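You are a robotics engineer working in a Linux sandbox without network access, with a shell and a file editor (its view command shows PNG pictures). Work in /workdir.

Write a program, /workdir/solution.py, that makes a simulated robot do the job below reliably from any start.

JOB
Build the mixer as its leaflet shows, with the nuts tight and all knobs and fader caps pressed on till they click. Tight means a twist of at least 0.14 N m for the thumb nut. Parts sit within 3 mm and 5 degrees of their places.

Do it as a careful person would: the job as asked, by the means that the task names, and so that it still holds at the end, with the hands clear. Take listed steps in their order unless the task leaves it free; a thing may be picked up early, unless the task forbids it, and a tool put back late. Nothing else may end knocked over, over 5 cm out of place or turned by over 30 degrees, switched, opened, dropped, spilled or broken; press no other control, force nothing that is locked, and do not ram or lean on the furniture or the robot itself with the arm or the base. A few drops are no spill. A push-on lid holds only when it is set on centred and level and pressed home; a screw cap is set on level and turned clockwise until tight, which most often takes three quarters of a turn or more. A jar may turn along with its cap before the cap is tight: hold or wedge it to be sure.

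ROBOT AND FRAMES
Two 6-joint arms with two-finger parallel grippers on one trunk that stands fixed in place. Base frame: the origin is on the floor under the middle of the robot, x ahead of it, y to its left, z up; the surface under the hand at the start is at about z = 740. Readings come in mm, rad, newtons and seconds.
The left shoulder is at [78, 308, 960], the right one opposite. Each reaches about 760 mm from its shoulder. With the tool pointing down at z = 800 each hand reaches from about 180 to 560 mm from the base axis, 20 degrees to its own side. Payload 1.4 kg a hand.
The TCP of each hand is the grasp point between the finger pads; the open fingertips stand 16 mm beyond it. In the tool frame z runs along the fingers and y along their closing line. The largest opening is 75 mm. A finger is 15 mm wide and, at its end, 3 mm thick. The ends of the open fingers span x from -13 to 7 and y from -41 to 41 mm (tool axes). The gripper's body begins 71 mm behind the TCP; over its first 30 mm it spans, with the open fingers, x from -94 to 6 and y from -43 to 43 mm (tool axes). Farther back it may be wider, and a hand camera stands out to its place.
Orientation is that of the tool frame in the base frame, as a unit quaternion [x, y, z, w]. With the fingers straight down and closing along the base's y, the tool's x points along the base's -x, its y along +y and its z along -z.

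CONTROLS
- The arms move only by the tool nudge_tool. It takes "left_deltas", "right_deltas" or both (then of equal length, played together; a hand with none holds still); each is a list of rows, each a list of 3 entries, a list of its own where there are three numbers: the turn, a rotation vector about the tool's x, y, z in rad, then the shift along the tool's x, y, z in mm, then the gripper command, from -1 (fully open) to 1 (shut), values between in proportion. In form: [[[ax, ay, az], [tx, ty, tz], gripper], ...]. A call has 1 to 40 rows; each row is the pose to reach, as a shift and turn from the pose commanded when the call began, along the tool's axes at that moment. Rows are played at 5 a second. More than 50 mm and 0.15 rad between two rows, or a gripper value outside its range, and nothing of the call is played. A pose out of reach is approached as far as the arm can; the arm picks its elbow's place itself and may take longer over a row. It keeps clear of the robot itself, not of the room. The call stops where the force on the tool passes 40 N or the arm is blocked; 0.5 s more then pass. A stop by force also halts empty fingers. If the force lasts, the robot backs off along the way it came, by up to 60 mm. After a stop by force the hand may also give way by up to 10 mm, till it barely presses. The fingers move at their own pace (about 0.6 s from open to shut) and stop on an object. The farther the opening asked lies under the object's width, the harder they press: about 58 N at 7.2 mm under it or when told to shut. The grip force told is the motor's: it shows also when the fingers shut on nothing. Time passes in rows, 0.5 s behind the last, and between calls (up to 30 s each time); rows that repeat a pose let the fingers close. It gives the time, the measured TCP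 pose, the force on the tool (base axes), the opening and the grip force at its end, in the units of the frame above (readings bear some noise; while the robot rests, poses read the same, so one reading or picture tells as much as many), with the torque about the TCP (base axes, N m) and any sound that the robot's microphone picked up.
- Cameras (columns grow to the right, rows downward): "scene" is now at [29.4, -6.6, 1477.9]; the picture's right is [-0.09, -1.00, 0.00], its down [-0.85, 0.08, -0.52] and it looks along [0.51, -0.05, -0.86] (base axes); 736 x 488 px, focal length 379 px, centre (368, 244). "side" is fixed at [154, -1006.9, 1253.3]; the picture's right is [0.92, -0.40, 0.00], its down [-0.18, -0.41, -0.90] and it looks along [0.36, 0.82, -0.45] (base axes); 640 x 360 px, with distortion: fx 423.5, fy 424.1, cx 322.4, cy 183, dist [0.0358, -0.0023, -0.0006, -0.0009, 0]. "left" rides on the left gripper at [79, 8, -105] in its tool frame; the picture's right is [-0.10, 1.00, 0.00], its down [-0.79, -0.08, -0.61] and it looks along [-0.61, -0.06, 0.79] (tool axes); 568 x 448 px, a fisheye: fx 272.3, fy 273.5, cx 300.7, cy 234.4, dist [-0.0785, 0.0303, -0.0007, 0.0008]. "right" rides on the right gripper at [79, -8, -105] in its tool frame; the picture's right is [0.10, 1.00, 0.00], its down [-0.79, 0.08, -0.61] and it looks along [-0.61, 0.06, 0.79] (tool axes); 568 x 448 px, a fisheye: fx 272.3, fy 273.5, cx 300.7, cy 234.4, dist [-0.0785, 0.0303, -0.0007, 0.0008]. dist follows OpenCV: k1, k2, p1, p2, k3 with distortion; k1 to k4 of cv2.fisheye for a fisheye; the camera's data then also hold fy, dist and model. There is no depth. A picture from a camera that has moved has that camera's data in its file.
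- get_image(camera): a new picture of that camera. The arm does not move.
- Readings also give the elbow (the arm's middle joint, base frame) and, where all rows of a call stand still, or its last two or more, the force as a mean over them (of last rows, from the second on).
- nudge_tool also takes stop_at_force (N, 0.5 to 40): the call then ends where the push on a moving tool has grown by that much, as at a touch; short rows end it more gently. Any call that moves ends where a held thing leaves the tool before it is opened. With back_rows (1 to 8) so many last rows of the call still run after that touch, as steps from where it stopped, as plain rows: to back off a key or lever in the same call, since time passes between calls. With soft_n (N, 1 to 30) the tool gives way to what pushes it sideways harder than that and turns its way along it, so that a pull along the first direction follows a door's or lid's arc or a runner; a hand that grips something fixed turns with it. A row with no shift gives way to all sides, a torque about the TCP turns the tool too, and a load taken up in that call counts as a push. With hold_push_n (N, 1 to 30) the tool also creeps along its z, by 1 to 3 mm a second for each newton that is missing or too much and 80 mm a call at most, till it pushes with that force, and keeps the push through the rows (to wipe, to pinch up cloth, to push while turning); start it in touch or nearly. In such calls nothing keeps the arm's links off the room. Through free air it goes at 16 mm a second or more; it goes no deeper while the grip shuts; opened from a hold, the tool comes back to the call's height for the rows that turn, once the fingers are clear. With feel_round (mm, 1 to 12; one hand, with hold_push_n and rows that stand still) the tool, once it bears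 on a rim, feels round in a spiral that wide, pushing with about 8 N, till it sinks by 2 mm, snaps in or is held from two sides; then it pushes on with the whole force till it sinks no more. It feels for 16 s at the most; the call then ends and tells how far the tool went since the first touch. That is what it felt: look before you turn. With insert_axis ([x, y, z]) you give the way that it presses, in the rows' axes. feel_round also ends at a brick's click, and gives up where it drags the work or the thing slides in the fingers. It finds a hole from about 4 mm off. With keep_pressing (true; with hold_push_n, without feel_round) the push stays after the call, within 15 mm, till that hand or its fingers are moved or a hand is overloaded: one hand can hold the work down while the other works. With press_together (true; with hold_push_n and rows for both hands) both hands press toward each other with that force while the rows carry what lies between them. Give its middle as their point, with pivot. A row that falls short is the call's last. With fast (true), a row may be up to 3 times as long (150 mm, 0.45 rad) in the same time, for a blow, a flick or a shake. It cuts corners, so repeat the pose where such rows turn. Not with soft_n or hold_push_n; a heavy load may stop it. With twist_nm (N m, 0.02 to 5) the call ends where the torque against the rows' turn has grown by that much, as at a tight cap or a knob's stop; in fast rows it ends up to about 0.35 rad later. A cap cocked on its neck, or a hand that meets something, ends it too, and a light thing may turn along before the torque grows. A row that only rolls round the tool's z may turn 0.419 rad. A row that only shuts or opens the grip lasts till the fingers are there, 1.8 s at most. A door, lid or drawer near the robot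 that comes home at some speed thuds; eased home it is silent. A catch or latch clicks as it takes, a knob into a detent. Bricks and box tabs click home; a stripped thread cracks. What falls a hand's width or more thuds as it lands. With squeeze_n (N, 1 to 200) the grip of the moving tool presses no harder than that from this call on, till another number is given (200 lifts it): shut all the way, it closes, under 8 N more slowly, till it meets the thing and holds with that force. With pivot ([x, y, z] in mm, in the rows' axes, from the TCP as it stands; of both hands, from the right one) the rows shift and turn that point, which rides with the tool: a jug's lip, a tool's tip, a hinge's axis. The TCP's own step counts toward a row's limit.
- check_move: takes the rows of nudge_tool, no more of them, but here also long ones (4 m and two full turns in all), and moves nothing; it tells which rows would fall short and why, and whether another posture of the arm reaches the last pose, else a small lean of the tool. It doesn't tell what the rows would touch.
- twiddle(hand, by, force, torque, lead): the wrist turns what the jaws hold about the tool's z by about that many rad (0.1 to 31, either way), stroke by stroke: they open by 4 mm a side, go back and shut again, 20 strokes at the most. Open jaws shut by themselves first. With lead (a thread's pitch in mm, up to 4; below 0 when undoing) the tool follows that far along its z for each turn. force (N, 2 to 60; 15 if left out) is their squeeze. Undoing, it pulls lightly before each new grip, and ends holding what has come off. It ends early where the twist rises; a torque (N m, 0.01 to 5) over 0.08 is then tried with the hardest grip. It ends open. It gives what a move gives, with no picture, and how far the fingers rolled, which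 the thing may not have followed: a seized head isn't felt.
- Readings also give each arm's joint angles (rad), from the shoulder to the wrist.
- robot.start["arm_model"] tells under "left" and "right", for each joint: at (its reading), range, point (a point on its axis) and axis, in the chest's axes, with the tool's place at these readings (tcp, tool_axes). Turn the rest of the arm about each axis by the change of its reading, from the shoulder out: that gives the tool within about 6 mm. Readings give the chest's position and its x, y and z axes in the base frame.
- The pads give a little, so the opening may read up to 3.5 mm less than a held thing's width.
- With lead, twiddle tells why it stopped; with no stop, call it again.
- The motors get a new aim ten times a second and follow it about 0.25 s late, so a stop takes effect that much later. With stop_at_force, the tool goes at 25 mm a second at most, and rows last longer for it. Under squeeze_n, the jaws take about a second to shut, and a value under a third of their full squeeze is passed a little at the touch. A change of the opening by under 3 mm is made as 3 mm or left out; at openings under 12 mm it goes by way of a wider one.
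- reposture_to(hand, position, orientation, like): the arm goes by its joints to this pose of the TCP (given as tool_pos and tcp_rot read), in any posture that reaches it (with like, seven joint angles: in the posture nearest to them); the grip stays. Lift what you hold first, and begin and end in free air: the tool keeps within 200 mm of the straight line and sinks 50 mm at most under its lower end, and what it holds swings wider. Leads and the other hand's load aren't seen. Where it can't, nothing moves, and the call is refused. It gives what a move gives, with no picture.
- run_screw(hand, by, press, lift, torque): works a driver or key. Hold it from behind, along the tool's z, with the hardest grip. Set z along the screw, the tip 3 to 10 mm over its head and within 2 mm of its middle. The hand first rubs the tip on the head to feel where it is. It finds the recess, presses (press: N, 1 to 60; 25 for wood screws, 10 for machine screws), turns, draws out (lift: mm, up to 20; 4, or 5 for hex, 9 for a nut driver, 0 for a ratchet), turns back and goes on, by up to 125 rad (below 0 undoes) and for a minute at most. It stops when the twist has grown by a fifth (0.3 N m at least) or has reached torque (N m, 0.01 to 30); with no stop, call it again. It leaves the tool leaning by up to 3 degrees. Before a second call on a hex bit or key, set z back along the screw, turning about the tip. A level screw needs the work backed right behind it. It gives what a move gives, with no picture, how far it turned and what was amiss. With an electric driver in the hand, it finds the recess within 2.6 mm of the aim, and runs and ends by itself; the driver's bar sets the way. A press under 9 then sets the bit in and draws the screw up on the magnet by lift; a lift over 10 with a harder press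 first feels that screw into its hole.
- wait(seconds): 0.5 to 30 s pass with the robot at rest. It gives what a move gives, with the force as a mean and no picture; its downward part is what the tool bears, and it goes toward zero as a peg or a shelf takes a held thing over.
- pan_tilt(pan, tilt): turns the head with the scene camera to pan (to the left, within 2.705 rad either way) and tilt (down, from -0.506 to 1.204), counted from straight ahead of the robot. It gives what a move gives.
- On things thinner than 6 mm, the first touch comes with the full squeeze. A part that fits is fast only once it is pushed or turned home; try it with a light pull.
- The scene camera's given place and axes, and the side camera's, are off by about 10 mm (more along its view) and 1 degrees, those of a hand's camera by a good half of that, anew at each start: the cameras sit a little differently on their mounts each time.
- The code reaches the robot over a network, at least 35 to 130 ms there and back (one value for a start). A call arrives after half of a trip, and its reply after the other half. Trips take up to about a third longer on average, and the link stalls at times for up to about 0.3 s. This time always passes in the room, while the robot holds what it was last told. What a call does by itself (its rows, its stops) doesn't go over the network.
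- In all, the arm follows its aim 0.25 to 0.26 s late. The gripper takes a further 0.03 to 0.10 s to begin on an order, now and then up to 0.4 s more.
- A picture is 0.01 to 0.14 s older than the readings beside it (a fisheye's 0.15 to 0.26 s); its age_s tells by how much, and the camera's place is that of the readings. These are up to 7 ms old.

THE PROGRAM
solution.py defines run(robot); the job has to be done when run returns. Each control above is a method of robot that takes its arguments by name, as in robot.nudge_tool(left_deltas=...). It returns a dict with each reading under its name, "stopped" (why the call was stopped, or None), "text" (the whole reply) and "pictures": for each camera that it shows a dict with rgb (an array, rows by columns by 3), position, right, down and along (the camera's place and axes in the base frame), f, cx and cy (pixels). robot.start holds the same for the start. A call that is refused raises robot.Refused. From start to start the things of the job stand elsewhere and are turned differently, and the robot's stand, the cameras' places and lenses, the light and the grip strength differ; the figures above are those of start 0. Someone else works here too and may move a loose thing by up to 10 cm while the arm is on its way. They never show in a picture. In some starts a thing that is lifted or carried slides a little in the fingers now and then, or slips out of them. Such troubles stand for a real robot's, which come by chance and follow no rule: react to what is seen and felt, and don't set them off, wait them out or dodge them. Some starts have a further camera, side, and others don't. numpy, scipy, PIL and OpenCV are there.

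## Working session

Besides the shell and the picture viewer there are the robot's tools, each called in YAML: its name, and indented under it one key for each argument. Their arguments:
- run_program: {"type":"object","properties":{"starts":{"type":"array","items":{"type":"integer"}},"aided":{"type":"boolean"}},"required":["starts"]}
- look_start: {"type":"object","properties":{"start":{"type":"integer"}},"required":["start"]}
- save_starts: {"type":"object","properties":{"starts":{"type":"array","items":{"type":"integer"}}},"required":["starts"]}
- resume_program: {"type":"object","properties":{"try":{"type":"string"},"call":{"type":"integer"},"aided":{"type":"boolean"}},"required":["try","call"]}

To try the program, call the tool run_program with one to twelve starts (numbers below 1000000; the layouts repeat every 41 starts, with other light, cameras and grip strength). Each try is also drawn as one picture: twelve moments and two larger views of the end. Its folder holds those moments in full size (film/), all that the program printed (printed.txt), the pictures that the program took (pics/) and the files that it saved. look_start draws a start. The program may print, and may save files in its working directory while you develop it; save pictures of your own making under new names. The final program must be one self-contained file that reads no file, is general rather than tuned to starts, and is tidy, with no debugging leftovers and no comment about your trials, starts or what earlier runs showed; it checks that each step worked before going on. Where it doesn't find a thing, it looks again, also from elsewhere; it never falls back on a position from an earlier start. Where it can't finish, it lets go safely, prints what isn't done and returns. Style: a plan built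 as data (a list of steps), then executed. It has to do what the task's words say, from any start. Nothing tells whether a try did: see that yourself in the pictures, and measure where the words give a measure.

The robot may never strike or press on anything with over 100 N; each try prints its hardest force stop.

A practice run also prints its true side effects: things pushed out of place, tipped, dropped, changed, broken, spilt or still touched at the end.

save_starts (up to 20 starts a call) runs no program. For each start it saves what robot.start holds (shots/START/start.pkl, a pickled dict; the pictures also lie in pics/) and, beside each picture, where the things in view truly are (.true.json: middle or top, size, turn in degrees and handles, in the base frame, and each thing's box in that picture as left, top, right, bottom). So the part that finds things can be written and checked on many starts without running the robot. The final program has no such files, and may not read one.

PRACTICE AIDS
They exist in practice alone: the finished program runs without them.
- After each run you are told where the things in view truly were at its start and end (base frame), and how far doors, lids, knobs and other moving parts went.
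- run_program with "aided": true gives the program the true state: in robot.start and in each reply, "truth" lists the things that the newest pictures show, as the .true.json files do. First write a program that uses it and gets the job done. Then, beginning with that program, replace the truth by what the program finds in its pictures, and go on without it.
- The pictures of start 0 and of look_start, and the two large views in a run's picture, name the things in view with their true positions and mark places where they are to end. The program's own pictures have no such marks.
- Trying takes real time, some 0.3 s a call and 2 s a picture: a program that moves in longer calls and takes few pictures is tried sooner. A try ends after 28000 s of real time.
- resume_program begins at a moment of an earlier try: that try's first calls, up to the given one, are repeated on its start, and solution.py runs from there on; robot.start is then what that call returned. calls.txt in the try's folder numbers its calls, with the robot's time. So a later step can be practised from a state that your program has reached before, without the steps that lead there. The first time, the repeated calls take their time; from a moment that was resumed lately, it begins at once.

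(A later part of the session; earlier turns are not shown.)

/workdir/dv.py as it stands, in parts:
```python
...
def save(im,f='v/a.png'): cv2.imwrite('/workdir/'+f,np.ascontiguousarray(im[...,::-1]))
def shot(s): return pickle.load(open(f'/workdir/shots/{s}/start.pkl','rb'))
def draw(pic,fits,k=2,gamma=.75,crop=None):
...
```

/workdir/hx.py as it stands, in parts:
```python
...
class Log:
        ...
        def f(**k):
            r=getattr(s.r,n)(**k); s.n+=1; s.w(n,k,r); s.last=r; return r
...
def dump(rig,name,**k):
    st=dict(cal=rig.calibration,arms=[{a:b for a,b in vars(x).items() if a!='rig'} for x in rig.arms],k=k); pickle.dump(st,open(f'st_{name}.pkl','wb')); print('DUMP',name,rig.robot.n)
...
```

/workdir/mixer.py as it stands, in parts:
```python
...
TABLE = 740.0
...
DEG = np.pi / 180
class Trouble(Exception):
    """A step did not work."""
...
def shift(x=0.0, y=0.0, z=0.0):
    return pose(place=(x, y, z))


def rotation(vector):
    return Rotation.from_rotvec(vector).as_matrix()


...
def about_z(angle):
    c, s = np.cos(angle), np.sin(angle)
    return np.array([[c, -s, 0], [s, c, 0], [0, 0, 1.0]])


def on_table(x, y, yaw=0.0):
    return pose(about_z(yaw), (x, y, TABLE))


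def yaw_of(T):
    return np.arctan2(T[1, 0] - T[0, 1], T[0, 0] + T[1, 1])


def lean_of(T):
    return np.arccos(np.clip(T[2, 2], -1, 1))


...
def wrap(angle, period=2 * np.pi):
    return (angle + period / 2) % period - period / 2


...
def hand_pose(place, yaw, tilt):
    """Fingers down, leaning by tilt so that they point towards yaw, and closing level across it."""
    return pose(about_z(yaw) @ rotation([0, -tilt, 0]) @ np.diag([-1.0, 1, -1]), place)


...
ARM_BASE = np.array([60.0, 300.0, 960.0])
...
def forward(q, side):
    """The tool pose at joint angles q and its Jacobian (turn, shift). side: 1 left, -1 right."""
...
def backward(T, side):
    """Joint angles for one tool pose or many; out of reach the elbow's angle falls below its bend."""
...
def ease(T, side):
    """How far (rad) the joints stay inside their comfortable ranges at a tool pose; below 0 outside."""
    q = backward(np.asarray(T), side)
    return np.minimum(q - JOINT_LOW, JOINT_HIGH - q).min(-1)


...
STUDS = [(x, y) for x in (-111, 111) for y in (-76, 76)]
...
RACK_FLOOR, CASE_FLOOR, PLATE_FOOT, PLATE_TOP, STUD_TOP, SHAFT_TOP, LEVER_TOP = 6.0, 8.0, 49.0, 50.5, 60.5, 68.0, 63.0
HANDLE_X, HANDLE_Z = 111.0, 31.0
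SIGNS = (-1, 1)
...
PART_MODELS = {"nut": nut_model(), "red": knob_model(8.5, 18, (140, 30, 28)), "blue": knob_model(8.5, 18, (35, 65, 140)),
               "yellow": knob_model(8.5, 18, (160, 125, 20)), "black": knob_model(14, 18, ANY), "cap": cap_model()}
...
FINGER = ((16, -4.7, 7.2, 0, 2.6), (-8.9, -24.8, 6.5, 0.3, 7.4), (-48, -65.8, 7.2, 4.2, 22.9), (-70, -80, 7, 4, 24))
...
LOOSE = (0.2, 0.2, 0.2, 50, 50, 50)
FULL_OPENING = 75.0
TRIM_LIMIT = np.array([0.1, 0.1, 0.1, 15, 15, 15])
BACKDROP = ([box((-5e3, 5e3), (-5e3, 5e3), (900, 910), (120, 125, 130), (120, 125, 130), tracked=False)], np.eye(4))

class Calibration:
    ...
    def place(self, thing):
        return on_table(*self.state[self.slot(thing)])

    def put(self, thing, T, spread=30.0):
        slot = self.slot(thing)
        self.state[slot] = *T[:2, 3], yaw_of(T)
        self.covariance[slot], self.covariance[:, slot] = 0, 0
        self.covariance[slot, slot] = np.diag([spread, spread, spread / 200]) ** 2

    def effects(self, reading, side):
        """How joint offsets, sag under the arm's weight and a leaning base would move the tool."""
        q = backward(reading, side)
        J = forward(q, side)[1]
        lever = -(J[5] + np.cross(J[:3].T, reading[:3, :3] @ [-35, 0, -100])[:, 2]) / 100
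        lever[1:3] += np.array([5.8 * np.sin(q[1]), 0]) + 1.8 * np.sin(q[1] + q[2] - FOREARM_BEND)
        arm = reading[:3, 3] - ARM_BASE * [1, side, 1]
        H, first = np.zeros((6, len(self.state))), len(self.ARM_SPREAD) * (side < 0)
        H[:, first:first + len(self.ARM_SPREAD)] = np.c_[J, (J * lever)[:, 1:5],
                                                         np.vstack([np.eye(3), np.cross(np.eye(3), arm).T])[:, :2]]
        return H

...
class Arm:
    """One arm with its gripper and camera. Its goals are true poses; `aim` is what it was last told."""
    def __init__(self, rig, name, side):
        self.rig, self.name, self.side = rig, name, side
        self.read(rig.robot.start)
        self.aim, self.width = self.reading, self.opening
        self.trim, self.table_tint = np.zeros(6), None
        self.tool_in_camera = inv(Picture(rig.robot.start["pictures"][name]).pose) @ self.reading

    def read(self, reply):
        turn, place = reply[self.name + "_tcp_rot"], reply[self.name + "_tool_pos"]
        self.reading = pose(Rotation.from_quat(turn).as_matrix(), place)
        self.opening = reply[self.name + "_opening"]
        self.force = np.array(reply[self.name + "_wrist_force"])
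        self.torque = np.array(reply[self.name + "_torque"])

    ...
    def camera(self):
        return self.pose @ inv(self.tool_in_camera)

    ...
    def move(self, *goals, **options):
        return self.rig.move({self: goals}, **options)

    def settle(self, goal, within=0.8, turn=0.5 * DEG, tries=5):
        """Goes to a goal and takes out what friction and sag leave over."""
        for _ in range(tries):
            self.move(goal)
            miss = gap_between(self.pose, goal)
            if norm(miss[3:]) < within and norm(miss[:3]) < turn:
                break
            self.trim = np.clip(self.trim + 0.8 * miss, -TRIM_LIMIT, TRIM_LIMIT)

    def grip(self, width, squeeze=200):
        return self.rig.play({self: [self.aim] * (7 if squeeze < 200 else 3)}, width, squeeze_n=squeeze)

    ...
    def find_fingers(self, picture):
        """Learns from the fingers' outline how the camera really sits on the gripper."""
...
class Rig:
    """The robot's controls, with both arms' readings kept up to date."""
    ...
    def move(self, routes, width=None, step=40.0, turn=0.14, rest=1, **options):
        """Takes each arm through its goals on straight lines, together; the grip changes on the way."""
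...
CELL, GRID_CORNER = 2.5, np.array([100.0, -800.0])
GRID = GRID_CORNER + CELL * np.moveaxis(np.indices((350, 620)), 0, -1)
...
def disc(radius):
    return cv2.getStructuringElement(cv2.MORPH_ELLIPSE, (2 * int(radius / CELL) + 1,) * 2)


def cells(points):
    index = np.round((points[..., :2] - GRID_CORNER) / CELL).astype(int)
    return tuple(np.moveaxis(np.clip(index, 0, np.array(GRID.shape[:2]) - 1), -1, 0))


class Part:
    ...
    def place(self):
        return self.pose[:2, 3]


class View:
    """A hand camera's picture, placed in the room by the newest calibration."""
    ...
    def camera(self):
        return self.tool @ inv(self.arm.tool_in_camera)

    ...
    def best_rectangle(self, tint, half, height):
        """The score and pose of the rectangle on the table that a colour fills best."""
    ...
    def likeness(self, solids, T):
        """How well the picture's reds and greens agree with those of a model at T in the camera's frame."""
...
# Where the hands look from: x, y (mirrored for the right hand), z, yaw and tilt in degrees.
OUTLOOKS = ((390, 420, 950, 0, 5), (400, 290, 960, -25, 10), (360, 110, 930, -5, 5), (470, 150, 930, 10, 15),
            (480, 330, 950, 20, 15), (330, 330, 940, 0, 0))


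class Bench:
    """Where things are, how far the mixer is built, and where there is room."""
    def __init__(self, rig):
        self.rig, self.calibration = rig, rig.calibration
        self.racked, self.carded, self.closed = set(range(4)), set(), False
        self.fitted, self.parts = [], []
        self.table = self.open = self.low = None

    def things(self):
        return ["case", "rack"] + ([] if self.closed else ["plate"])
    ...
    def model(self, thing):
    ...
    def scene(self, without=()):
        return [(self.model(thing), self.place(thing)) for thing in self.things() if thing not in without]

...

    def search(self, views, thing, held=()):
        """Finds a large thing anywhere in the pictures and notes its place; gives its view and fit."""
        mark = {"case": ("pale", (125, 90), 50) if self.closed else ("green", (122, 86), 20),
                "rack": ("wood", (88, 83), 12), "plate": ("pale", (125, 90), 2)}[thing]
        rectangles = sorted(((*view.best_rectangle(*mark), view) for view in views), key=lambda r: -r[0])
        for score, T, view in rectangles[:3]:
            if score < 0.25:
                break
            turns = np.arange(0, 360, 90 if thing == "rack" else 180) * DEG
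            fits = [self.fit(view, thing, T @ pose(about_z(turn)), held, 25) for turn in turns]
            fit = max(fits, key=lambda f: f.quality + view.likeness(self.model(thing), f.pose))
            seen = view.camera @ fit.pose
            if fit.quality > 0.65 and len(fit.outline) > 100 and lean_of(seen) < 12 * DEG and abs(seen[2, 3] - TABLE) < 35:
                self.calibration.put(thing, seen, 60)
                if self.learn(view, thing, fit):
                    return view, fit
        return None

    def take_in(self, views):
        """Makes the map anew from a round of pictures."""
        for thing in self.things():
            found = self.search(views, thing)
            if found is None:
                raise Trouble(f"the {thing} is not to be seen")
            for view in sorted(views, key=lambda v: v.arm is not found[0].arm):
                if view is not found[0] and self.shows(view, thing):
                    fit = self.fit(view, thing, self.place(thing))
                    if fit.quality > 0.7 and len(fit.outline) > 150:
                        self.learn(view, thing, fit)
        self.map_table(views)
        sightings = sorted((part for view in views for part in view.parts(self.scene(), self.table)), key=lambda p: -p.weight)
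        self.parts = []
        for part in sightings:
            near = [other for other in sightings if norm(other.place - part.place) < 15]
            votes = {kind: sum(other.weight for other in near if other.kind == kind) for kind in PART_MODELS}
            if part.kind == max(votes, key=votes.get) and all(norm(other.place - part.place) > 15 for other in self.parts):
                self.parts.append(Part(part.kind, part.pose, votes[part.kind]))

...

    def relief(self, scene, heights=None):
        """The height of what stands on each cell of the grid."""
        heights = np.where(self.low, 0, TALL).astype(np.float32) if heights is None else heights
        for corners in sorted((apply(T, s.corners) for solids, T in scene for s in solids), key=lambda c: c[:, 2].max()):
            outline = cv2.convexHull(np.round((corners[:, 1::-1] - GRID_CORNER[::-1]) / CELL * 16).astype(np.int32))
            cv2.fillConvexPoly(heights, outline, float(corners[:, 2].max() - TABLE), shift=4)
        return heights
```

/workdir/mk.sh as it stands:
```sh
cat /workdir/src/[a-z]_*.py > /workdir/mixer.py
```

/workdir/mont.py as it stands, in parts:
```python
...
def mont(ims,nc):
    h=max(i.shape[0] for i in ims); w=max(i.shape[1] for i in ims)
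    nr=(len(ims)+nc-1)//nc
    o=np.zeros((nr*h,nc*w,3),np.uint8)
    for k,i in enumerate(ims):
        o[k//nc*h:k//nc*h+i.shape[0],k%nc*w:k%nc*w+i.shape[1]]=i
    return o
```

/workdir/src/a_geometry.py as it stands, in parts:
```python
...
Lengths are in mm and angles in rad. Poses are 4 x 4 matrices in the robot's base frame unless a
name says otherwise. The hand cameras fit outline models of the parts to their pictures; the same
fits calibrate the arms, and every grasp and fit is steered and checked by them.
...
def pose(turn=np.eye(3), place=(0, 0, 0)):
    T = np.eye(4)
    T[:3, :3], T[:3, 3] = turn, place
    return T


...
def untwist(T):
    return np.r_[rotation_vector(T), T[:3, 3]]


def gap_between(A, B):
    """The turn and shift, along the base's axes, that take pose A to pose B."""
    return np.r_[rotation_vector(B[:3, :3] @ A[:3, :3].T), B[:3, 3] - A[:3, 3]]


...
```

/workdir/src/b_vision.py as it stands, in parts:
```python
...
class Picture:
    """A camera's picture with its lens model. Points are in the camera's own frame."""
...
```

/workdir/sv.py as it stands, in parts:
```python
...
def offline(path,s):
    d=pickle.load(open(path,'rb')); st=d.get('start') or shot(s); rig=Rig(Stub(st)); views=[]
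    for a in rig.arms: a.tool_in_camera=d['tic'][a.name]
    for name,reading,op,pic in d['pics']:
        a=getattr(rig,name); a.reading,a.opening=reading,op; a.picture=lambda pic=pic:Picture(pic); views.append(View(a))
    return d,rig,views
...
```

View /workdir/v/a.png

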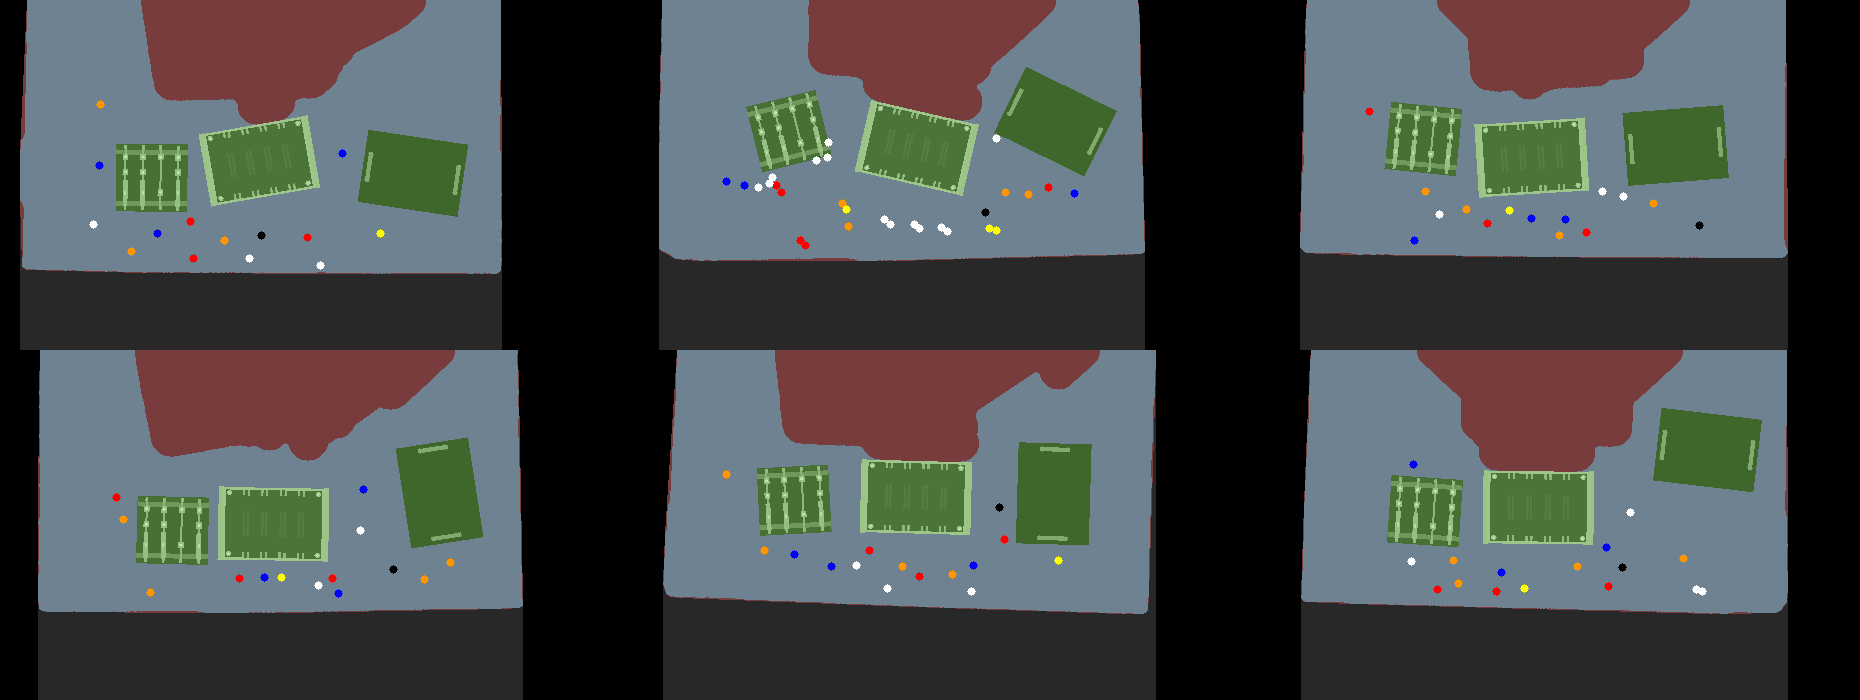

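```bash
cd /workdir; cat > t14.py <<'E'
from sv import *
s=int(sys.argv[2]); d,rig,views=offline(glob.glob(f'runs/{sys.argv[1]}*start{s}/survey.pkl')[0],s); b=Bench(rig); ims=[]
old=Bench.learn
def learn(self,v,t,f):
    e=gap_between(self.place(t),v.camera@f.pose); ok=old(self,v,t,f); print(views.index(v),t,'q%.2f'%f.quality,len(f.outline),ok,'%.0f'%self.calibration.misfit,e[3:].round(0),(e[:3]/DEG).round(1),'sd',(np.sqrt(np.diag(inv(f.information)))*[57,57,57,1,1,1]).round(2)); ims.append(draw(v.picture,[f],2,crop=10)); return ok
Bench.learn=learn
b.take_in(views); print(rig.calibration.state[:24].reshape(2,12)/DEG); save(mont(ims[:12],4))
print({a.name:untwist(inv(inv(Picture(shot(s)['pictures'][a.name]).pose)@pose(Rotation.from_quat(shot(s)[a.name+'_tcp_rot']).as_matrix(),shot(s)[a.name+'_tool_pos']))@a.tool_in_camera) for a in rig.arms})
E
python3 t14.py 016 10
```

```text
10 case q0.78 509 True 1 [ 0.  0. 13.] [ 1.4 -1.8 -0. ] sd [0.18 0.12 0.1  0.77 0.51 0.68]
1 rack q0.79 535 True 3 [  0.   0. -17.] [-3.6  1.7  0. ] sd [0.2  0.19 0.12 0.18 0.67 0.61]
8 plate q0.88 177 True 4 [ 0.  0. -3.] [ 0.9  0.4 -0. ] sd [0.2  0.36 0.39 0.29 1.28 0.95]
7 plate q0.91 208 True 3 [-2. -2.  2.] [-0.5 -0.  -0.1] sd [0.19 0.27 0.23 0.28 0.84 0.79]
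[[-0.18 -0.23 -0.28 -0.01 -3.85  0.16 -0.01 -0.03  0.   -0.01  0.04 -0.06]
 [-0.12  0.42 -0.49  1.83  1.85 -0.69  0.06  0.   -0.12  0.17 -0.04 -0.6 ]]
{'left': array([ 0.  ,  0.  ,  0.  , -3.5 , -2.44, 12.1 ]), 'right': array([ 0.02,  0.  , -0.01,  7.36, -1.41, -1.72])}
```

```bash
cd /workdir; python3 - <<'E'
s=open('src/d_rig.py').read()
s=s.replace('''FULL_OPENING = 75.0
''','''FULL_OPENING = 75.0
CRUISE = 130.0  # the height over the table at which the TCP clears everything of the kit
''')
s=s.replace('''    def grip(self, width''','''    def within_reach(self, T):
        """The pose T, drawn back towards the shoulder if the arm cannot take it with ease."""
        inward = ARM_BASE[:2] * [1, self.side] - T[:2, 3]
        for back in range(0, 160, 2):
            nearer = shift(*(inward * back / norm(inward))) @ T
            if ease(nearer, self.side) > 0:
                return nearer
        raise Trouble(f"the {self.name} arm does not reach")

    def raised(self, T, height=CRUISE):
        return self.within_reach(shift(z=max(0, TABLE + height - T[2, 3])) @ T)

    def way_to(self, goal, height=CRUISE):
        """Up, across by even turns of the joints, and down."""
        start, end = self.raised(self.pose, height), self.raised(goal, height)
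        a, b = backward(start, self.side), backward(end, self.side)
        count = int(max(norm(gap_between(start, end)[3:]) / 35, abs(b - a).max() / 0.12)) + 1
        return [forward(a + (b - a) * k / count, self.side)[0] for k in range(count + 1)] + [goal]

    def travel(self, goal, width=None, height=CRUISE):
        if self.move(*self.way_to(goal, height), width=width)["stopped"]:
            raise Trouble(f"the {self.name} arm was stopped on its way")

    def lower(self, goal):
        """Goes the last bit of the way gently, and gives up if the hand meets something."""
        self.move(goal, step=6, stop_at_force=20)
        if norm(gap_between(self.pose, goal)[3:]) > 4.5:
            self.move(goal, step=3, stop_at_force=12)
            if norm(gap_between(self.pose, goal)[3:]) > 4.5:
                raise Trouble(f"the {self.name} hand met something")
        self.settle(goal, 1.2, 1 * DEG, 2, known=True)

    def relax(self):
        """Takes the push off whatever the hand touches."""
        self.move(self.pose, step=5)

    def rise(self, height=CRUISE):
        self.move(self.within_reach(shift(z=20) @ self.pose), self.raised(shift(z=20) @ self.pose, height), step=20)

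    def grip(self, width''')
s=s.replace('''tries=5):
        """Goes to a goal and takes out what friction and sag leave over."""
        for _ in range(tries):
            self.move(goal)
''','''tries=5, known=False):
        """Goes to a goal and takes out what friction and sag leave over. known: it was told to go there."""
        for k in range(tries):
            if k or not known:
                self.move(goal)
''')
s=s.replace('''            self.trim = np.clip(self.trim + 0.8 * miss, -TRIM_LIMIT, TRIM_LIMIT)
''','''            if k < tries - 1:
                self.trim = np.clip(self.trim + 0.8 * miss, -TRIM_LIMIT, TRIM_LIMIT)
''')
s=s.replace('''    def effects(self''','''    def loosen(self, thing, spread):
        slot = self.slot(thing)
        self.covariance[slot, slot] += np.diag([spread, spread, spread / 150]) ** 2

    def effects(self''')
s=s.replace("        self.trim, self.table_tint = np.zeros(6), None\n","        self.trim, self.table_tint, self.load = np.zeros(6), None, None\n")
open('src/d_rig.py','w').write(s)

s=open('src/f_bench.py').read()
s=s.replace('''OUTLOOKS = ((390, 420, 950, 0, 5), (400, 290, 960, -25, 10), (360, 110, 930, -5, 5), (470, 150, 930, 10, 15),
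            (480, 330, 950, 20, 15), (330, 330, 940, 0, 0))
''','''OUTLOOKS = ((350, 410, 950, 0, 0), (500, 420, 950, 5, 20), (400, 330, 970, 10, 18), (430, 240, 950, -30, 20),
            (470, 130, 920, 10, 24), (350, 120, 930, -10, 2), (390, 70, 940, -12, 20))
PARKING = (330, 410, 950, 0, 0)


def outlook(arm, x, y, z, yaw, tilt):
    return arm.within_reach(hand_pose((x, y * arm.side, z), yaw * arm.side * DEG, tilt * DEG))
''')
s=s.replace('''    def take_in(self, views):''','''    def sight(self, view, thing, held=()):
        """The pose of a large thing in a view, be it where it was expected or not."""
        self.calibration.loosen(thing, 0.4)
        fit = self.fit(view, thing, self.place(thing), held, 20)
        if fit.quality < 0.66 or not self.learn(view, thing, fit):
            found = self.search([view], thing, held, fit)
            if found is None:
                raise Trouble(f"the {thing} is not where it was")
            fit = found[1]
        return view.camera @ fit.pose

    def survey(self):
        """Looks the table over with both hands, from other places each time, and maps it."""
        views, (left, right) = [], self.rig.arms
        for places in zip(OUTLOOKS, OUTLOOKS[::-1]):
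            aside = self.chance.uniform(-1, 1, 5) * (25, 25, 10, 10, 3) * (self.table is not None)
            reply = self.rig.move({arm: [outlook(arm, *(place + aside))] for arm, place in zip((left, right), places)}, 0, rest=3)
            if reply["stopped"]:
                raise Trouble("an arm was stopped while looking round")
            views += [View(left), View(right)]
        left.move(outlook(left, *PARKING))
        self.take_in(views)

    def take_in(self, views):''')
s=s.replace('''        self.table = self.open = self.low = None
''','''        self.table = self.open = self.low = None
        self.chance = np.random.default_rng(0)
''')
a=s.index('    def search('); b=s.index('    def sight(')
s=s[:a]+'''    def search(self, views, thing, held=(), rival=None):
        """Finds a large thing anywhere in the pictures and notes its place; gives its view and fit."""
        mark = {"case": ("pale", (125, 90), 50) if self.closed else ("green", (122, 86), 20),
                "rack": ("wood", (88, 83), 12), "plate": ("pale", (125, 90), 2)}[thing]
        rectangles = sorted(((*view.best_rectangle(*mark), view) for view in views), key=lambda r: -r[0])
        for score, T, view in rectangles[:3]:
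            turns = np.arange(0, 360, 90 if thing == "rack" else 180) * DEG
            fits = [self.fit(view, thing, T @ pose(about_z(turn)), held, 25) for turn in turns if score > 0.15]
            fits = [fit for fit in fits + [rival] if fit and fit.quality > 0.6 and len(fit.outline) > 100
                    and lean_of(view.camera @ fit.pose) < 12 * DEG and abs((view.camera @ fit.pose)[2, 3] - TABLE) < 35]
            if fits:
                fit = max(fits, key=lambda f: f.quality + view.likeness(self.model(thing), f.pose))
                if not self.learn(view, thing, fit):
                    self.calibration.put(thing, view.camera @ fit.pose, 60)
                    if not self.learn(view, thing, fit):
                        continue
                return view, fit
        return None

'''+s[b:]
s=s.replace('''    def relief(self, scene, heights=None):''','''    def obstacles(self, without=()):
        """The relief of everything on the bench, a little wider than it is."""
        parts = [(PART_MODELS[part.kind], part.pose) for part in self.parts if part not in without and "parts" not in without]
        return cv2.dilate(self.relief(self.scene(without) + parts), disc(CELL))

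    def relief(self, scene, heights=None):''')
open('src/f_bench.py','w').write(s)
E
cat > src/g_planning.py <<'E'
# ---------------------------------------------------------------- choosing grips, places and ways

TILTS = np.arange(0, 53, 4) * DEG
FACING = -90 * DEG  # the mixer's yaw when its faders are nearest to the robot
CASE_HALF, PLATE_HALF = (137, 91), (125, 90)
WIDTHS = {"nut": (19,), "red": (17,), "blue": (17,), "yellow": (17,), "black": (28,), "cap": (24, 13)}
FINGER_HEIGHTS = {"nut": 2.8, "cap": 3.5}  # of the fingertips over a part's foot; knobs are held higher


def turned(angles):
    return np.array([pose(about_z(angle)) for angle in angles])


def pinch(tilt, height=0.0):
    """The tool pose that leans towards +x with its fingertips over the origin, their lowest corner at height."""
    ahead = 6 * max(0, np.tan(tilt - 20 * DEG))
    return hand_pose((ahead, 0, height + 6 * abs(np.sin(tilt))), 0, tilt) @ shift(-1.2, 0, -16)


def hand_points(opening):
    """Points on the outside of the fingers, the gripper's body and its camera, in the tool's frame."""
    zs, *columns = np.array(FINGER)[::-1].T
    points = []
    for z, s in itertools.product((16, 10, 3, -5, -14, -24, -35, -48, -60), SIGNS):
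        x0, x1, _, thickness = (np.interp(z, zs, column) for column in columns)
        points += [(x, s * (opening / 2 + y), z) for x in (x0, (x0 + x1) / 2, x1) for y in (0, thickness)]
    points += itertools.product((-97, -62, -27, 9), (-46, -15, 15, 46), (-68, -150))
    points += itertools.product((71, 86, 101), (-24, 0, 24), (-96, -130))
    return np.array(points + [(x, 0, -100) for x in (25, 40, 55)], float)


def clearance(poses, opening, relief):
    """How high the hand stays over a relief, for one tool pose or many."""
    points = hand_points(opening) @ np.swapaxes(poses[..., :3, :3], -1, -2) + poses[..., None, :3, 3]
    return (points[..., 2] - TABLE - relief[cells(points)]).min(-1)


def awkwardness(arm, poses, lift):
    """A cost, in degrees of tilt, for tool poses that are to be left or reached from `lift` mm above."""
    margin = np.minimum(ease(poses, arm.side), ease(shift(z=lift) @ poses, arm.side))
    roll = backward(poses, arm.side)[..., 5]
    return np.where(margin > 0, 8 * (1 - np.cos(roll)) + 40 * np.maximum(0.1 - margin, 0), np.inf)


class Grips:
    """Every way in which an arm can hold a small part at T, by tilt, yaw and width, with its cost."""

    def __init__(self, arm, kind, T, relief, lift):
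        self.arm, self.widths = arm, WIDTHS[kind]
        yaws = np.arange(0, 360, 90 if kind == "cap" else 15) * DEG + (90 * DEG if kind == "cap" else 0)
        holds = turned(yaws) @ np.array([pinch(tilt, FINGER_HEIGHTS.get(kind, 5.0)) for tilt in TILTS])[:, None]
        self.holds = holds.reshape(len(TILTS), -1, len(self.widths), 4, 4)[:, :, ::-1]
        self.costs = awkwardness(arm, T @ self.holds, lift)
        for k, width in enumerate(self.widths):
            costs = self.costs[..., k]
            usable = np.isfinite(costs)
            costs[usable] += np.where(clearance(T @ self.holds[:, :, k][usable], width + 12, relief) > 0.5, 0, np.inf)
        self.least = self.costs.min(1)

    def best(self, tilt, k):
        return self.holds[tilt, self.costs[tilt, :, k].argmin(), k]


class Transfer:
    """The cheapest way to take a part with one set of grips and leave it with another."""

    def __init__(self, start, end):
        costs = start.least + end.least + TILTS[:, None] / DEG
        tilt, k = np.unravel_index(costs.argmin(), costs.shape)
        self.arm, self.cost, self.width = start.arm, costs[tilt, k], start.widths[k]
        self.take, self.leave = start.best(tilt, k), end.best(tilt, k)


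def rim(half, step=14):
    """Points on and within the outline of a rectangle."""
    xs, ys = (np.linspace(-h, h, int(2 * h / step) + 2) for h in half)
    return np.array([(x, y, 0, 1) for x in xs for y in ys if abs(x) == xs[-1] or abs(y) == ys[-1] or x in xs[::4] and y in ys[::4]])


def under(poses, half, image):
    """An image's values under a rectangle, for each of its poses."""
    return image[cells(rim(half) @ np.swapaxes(poses, -1, -2))]


def outside(poses, half, points):
    """How far points lie outside a rectangle, for each of its poses."""
    local = (np.reshape(points, (-1, 2)) - poses[..., None, :2, 3]) @ poses[..., :2, :2]
    return (abs(local) - half).max(-1)


def glide(start, end, turn):
    """Poses along a straight way on which a thing turns evenly by an angle."""
    way = end[:3, 3] - start[:3, 3]
    parts = np.linspace(0, 1, int(max(norm(way) / 12, abs(turn) / (4 * DEG))) + 2)
    return np.array([pose(about_z(part * turn) @ start[:3, :3], start[:3, 3] + part * way) for part in parts])


def turns_between(start, end):
    short = wrap(yaw_of(end) - yaw_of(start))
    return short, short - np.copysign(2 * np.pi, short)


class Planner:
    """Works out moves on the bench's map."""

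    def __init__(self, bench):
        self.bench, self.arms = bench, bench.rig.arms

    def transfer(self, part, goal, lift=25):
        """The best way for either arm to carry a part straight to a goal."""
        relief = self.bench.obstacles([part])
        return min((Transfer(Grips(arm, part.kind, part.pose, relief, 8), Grips(arm, part.kind, goal, relief, lift))
                    for arm in self.arms), key=lambda transfer: transfer.cost)

    def spots(self, part, keep_clear=lambda places: True):
        """Places on the table where a part can stand well away from all else, handiest first."""
        taken = (self.bench.obstacles([part]) > 0) | ~self.bench.table & ~self.bench.low
        room, inland = (cv2.distanceTransform(mask.astype(np.uint8), cv2.DIST_L2, 5)[::6, ::6] * CELL
                        for mask in (~taken, self.bench.table))
        places = GRID[::6, ::6]
        reach = np.min([norm(places - ARM_BASE[:2] * [1, arm.side], axis=-1) for arm in self.arms], 0)
        costs = 0.5 * np.maximum(reach, 440) + 0.1 * norm(places - part.place, axis=-1) + 0.15 * inland - 2 * np.minimum(room, 42)
        good = (room > 27) & (inland > 24) & (reach > 220)
        places, costs = places[good], costs[good]
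        costs = np.where(keep_clear(places), costs, np.inf)
        return [on_table(*places[k], FACING) for k in np.argsort(costs) if np.isfinite(costs[k])]

    def in_the_way(self, path, half, margin):
        near = outside(path, half, [part.place for part in self.bench.parts]).reshape(len(path), -1).min(0) < margin
        return [part for part, hit in zip(self.bench.parts, near) if hit]

    def passable(self, path, half, relief, height=0.0):
        """Whether a thing can follow a path; the first bit of it may be as tight as its place is."""
        far = norm((path - path[0])[:, :2] @ [*half, 0, 1], axis=1) > 25
        return (under(path[far], np.add(half, 6), relief) <= height).all()

    def case_way(self):
        """The path on which the case gets to the handiest free place; None if it stands well enough."""
        bench, relief = self.bench, self.bench.obstacles(["case", "parts"])
        now, places = bench.place("case"), [part.place for part in bench.parts]
        goals = np.array([on_table(x, y, FACING) for x in range(410, 620, 10) for y in range(-90, 91, 10)])
        goals = goals[(under(goals, np.add(CASE_HALF, 12), relief) == 0).all(-1) & under(goals, CASE_HALF, bench.table).all(-1)]
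        if len(goals) == 0:
            raise Trouble("there is no room for the case")

        def distance(T):
            return T[..., 0, 3] + 0.6 * abs(T[..., 1, 3])

        slack = 60 if bench.carded else 30
        if (distance(now) < distance(goals).min() + slack and abs(wrap(yaw_of(now) - FACING)) < 12 * DEG
                and under(now, np.subtract(CASE_HALF, 25), bench.table).all()):
            return None
        for goal in goals[np.argsort(distance(goals) + 4 * (outside(goals, CASE_HALF, places) < 35).sum(-1))][:40]:
            turns = turns_between(now, goal)
            paths = [glide(now, goal, turns[0])] if abs(turns[0]) < 60 * DEG else []
            if not (paths and self.passable(paths[0], CASE_HALF, relief)):
                paths = []
                for dx, dy, turn in itertools.product((0, 25, 50), (0, -30, 30, -60, 60), turns):
                    if abs(turn) < 215 * DEG:
                        first, second = (pose(T[:3, :3], goal[:3, 3] + (dx, dy, 0)) for T in (now, goal))
                        paths.append(np.vstack([glide(now, first, 0), glide(first, second, turn), glide(second, goal, 0)]))
            paths = [path for path in paths if self.passable(path, CASE_HALF, relief)]
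            if paths:
                return min(paths, key=lambda path: len(path) + 6 * len(self.in_the_way(path, CASE_HALF, 20)))
        raise Trouble("there is no way for the case")

    def case_grips(self, path):
        """For each arm its tool poses along as much of the path as the two can drag the case in one go."""
        relief, closed = self.bench.obstacles(["parts"]), self.bench.closed
        points = [(x, -15, PLATE_FOOT + 18) for x in (-HANDLE_X, HANDLE_X)] if closed else [(x, y, 52.5) for x, y in STUDS]
        tracks = (path @ np.c_[points, np.ones(len(points))].T)[:, :3].transpose(2, 0, 1)
        options = []
        for arm in self.arms:
            yaws = [wrap(yaw_of(path[0]) - FACING, np.pi)] if closed else np.array([0, -15, -30]) * arm.side * DEG
            holds = (turned(yaws) @ np.array([pinch(tilt) for tilt in TILTS])[:, None]).reshape(-1, 4, 4)
            options.append([])
            for track in tracks:
                poses = np.array([shift(*point) for point in track]) @ holds[:, None]
                usable = np.isfinite(awkwardness(arm, poses[:, 0], 25)) & (closed | (clearance(poses[:, 0], 22, relief) > 0))
                usable = np.logical_and.accumulate((ease(poses, arm.side) > 0) & usable[:, None], 1).sum(1)
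                options[-1].append(poses[usable.argmax(), :usable.max()])
        pairs = []
        for left, right in itertools.permutations(range(len(points)), 2):
            apart = np.logical_and.accumulate(tracks[left, :, 1] - tracks[right, :, 1] > 145).sum()
            count = min(apart, len(options[0][left]), len(options[1][right]))
            pairs.append((count, norm(tracks[left, 0] - tracks[right, 0]) - max(tracks[left, 0, 0], tracks[right, 0, 0]), left, right))
        count, _, left, right = max(pairs)
        if count < min(3, len(path)):
            raise Trouble("the case is out of reach")
        return dict(zip(self.arms, (options[0][left][:count], options[1][right][:count])))

    def plate_leg(self, arm):
        """The plate's next move: the hold, the path on the table (None: onto the case) and whether it is lifted."""
        bench = self.bench
        now, seat = bench.place("plate"), bench.place("case") @ shift(z=PLATE_FOOT)
        ends = list(itertools.product((-HANDLE_X, HANDLE_X), SIGNS))
        lifts = np.array([shift(x, 32 * s) @ pose(about_z(-s * 90 * DEG)) @ pinch(tilt, 5)
                          for x, s in ends for tilt in TILTS[:11]])
        drags = np.array([shift(x, 22 * s, HANDLE_Z) @ pose(rotation([0, lean * DEG, 0]) @ about_z(-s * 90 * DEG))
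                          @ hand_pose((0, 0, 0), 0, tilt) @ shift(0, 0, -5)
                          for x, s in ends for lean in range(-50, 51, 10) for tilt in TILTS[::2].tolist() + [TILTS[-1]]])
        relief, around_it = bench.obstacles(["plate", "parts"]), bench.obstacles(["plate"])
        lifts_now, drags_now = (awkwardness(arm, now @ holds, lift) + np.arccos(-holds[:, 2, 2]) / DEG / 2
                                + np.where(clearance(now @ holds, 28, around_it) > 0, 0, np.inf)
                                for holds, lift in ((lifts, 45), (drags, 5)))
        onto_case = awkwardness(arm, seat @ lifts, 45)
        if np.isfinite(lifts_now + onto_case).any():
            return lifts[(lifts_now + onto_case).argmin()], None, True
        goals = np.array([on_table(x, y * arm.side, yaw * DEG)
                          for x in range(360, 700, 30) for y in range(210, 540, 30) for yaw in range(0, 360, 15)])
        goals = goals[(under(goals, np.add(PLATE_HALF, 18), relief) == 0).all(-1) & under(goals, PLATE_HALF, bench.table).all(-1)]
        clutter = 60 * (outside(goals, PLATE_HALF, [part.place for part in bench.parts]) < 28).sum(-1)
        holding = awkwardness(arm, goals[:, None] @ lifts, 70) + np.arccos(-lifts[:, 2, 2]) / DEG / 2
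        by_hold = onto_case
        for _ in range(4):
            by_goal = (holding + by_hold).min(1) + clutter + 100
            by_hold = np.minimum(by_hold, (holding + by_goal[:, None]).min(0))
        by_goal += norm(goals[:, :2, 3] - now[:2, 3], axis=1) / 10
        drags, drags_now = drags[np.isfinite(drags_now)], drags_now[np.isfinite(drags_now)]
        costs = np.hstack([holding + lifts_now, awkwardness(arm, goals[:, None] @ drags, 5) + drags_now + 60]) + by_goal[:, None]
        legs, holds = [], np.vstack([lifts, drags])
        for goal, hold in zip(*np.unravel_index(np.argsort(costs, axis=None)[:3000], costs.shape)):
            if not np.isfinite(costs[goal, hold]) or legs and costs[goal, hold] > min(legs)[0]:
                break
            lifted = hold < len(lifts)
            for turn in turns_between(now, goals[goal]):
                path = glide(now, goals[goal], turn)
                if (ease(shift(z=45 * lifted) @ path @ holds[hold], arm.side) > 0).all() and self.passable(path, PLATE_HALF, relief):
                    swept = 0 if lifted else 60 * len(self.in_the_way(path, PLATE_HALF, 20)) + abs(turn) / DEG / 3
                    legs.append((costs[goal, hold] + swept, len(legs), holds[hold], path, lifted))
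        if not legs:
            raise Trouble("there is no way to bring the faceplate within reach")
        return min(legs)[2:]


E
sh mk.sh
cat > solution.py <<'E'
import sys; sys.path.insert(0,'/workdir')
from hx import *
def run(robot):
    robot=Log(robot); rig=Rig(robot); L,R=rig.arms
    for a in rig.arms: a.find_fingers(Picture(robot.start['pictures'][a.name]))
    out=[]; seen={}
    for t in robot.start['truth']: seen[t['name'],tuple(t['centre'])]=t
    old=Arm.picture
    def pic(a):
        p=old(a); out.append((a.name,a.reading,a.opening,robot.last['pictures'][a.name]))
        for t in robot.last['truth']: seen[t['name'],tuple(t['centre'])]=t
        return p
    Arm.picture=pic; b=Bench(rig); b.take_in=lambda v:0; b.survey()
    pickle.dump(dict(pics=out,truth=list(seen.values()),tic={a.name:a.tool_in_camera for a in rig.arms},start=dict(robot.start)),open('survey.pkl','wb'))
E
python3 -c "
from mixer import *
for p in OUTLOOKS: print(p,round(float(ease(hand_pose(p[:3],p[3]*DEG,p[4]*DEG),1)),2))"
```

```text
(350, 410, 950, 0, 0) 0.19
(500, 420, 950, 5, 20) 0.41
(400, 330, 970, 10, 18) 0.46
(430, 240, 950, -30, 20) 0.53
(470, 130, 920, 10, 24) 0.59
(350, 120, 930, -10, 2) 0.26
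(390, 70, 940, -12, 20) 0.53
```

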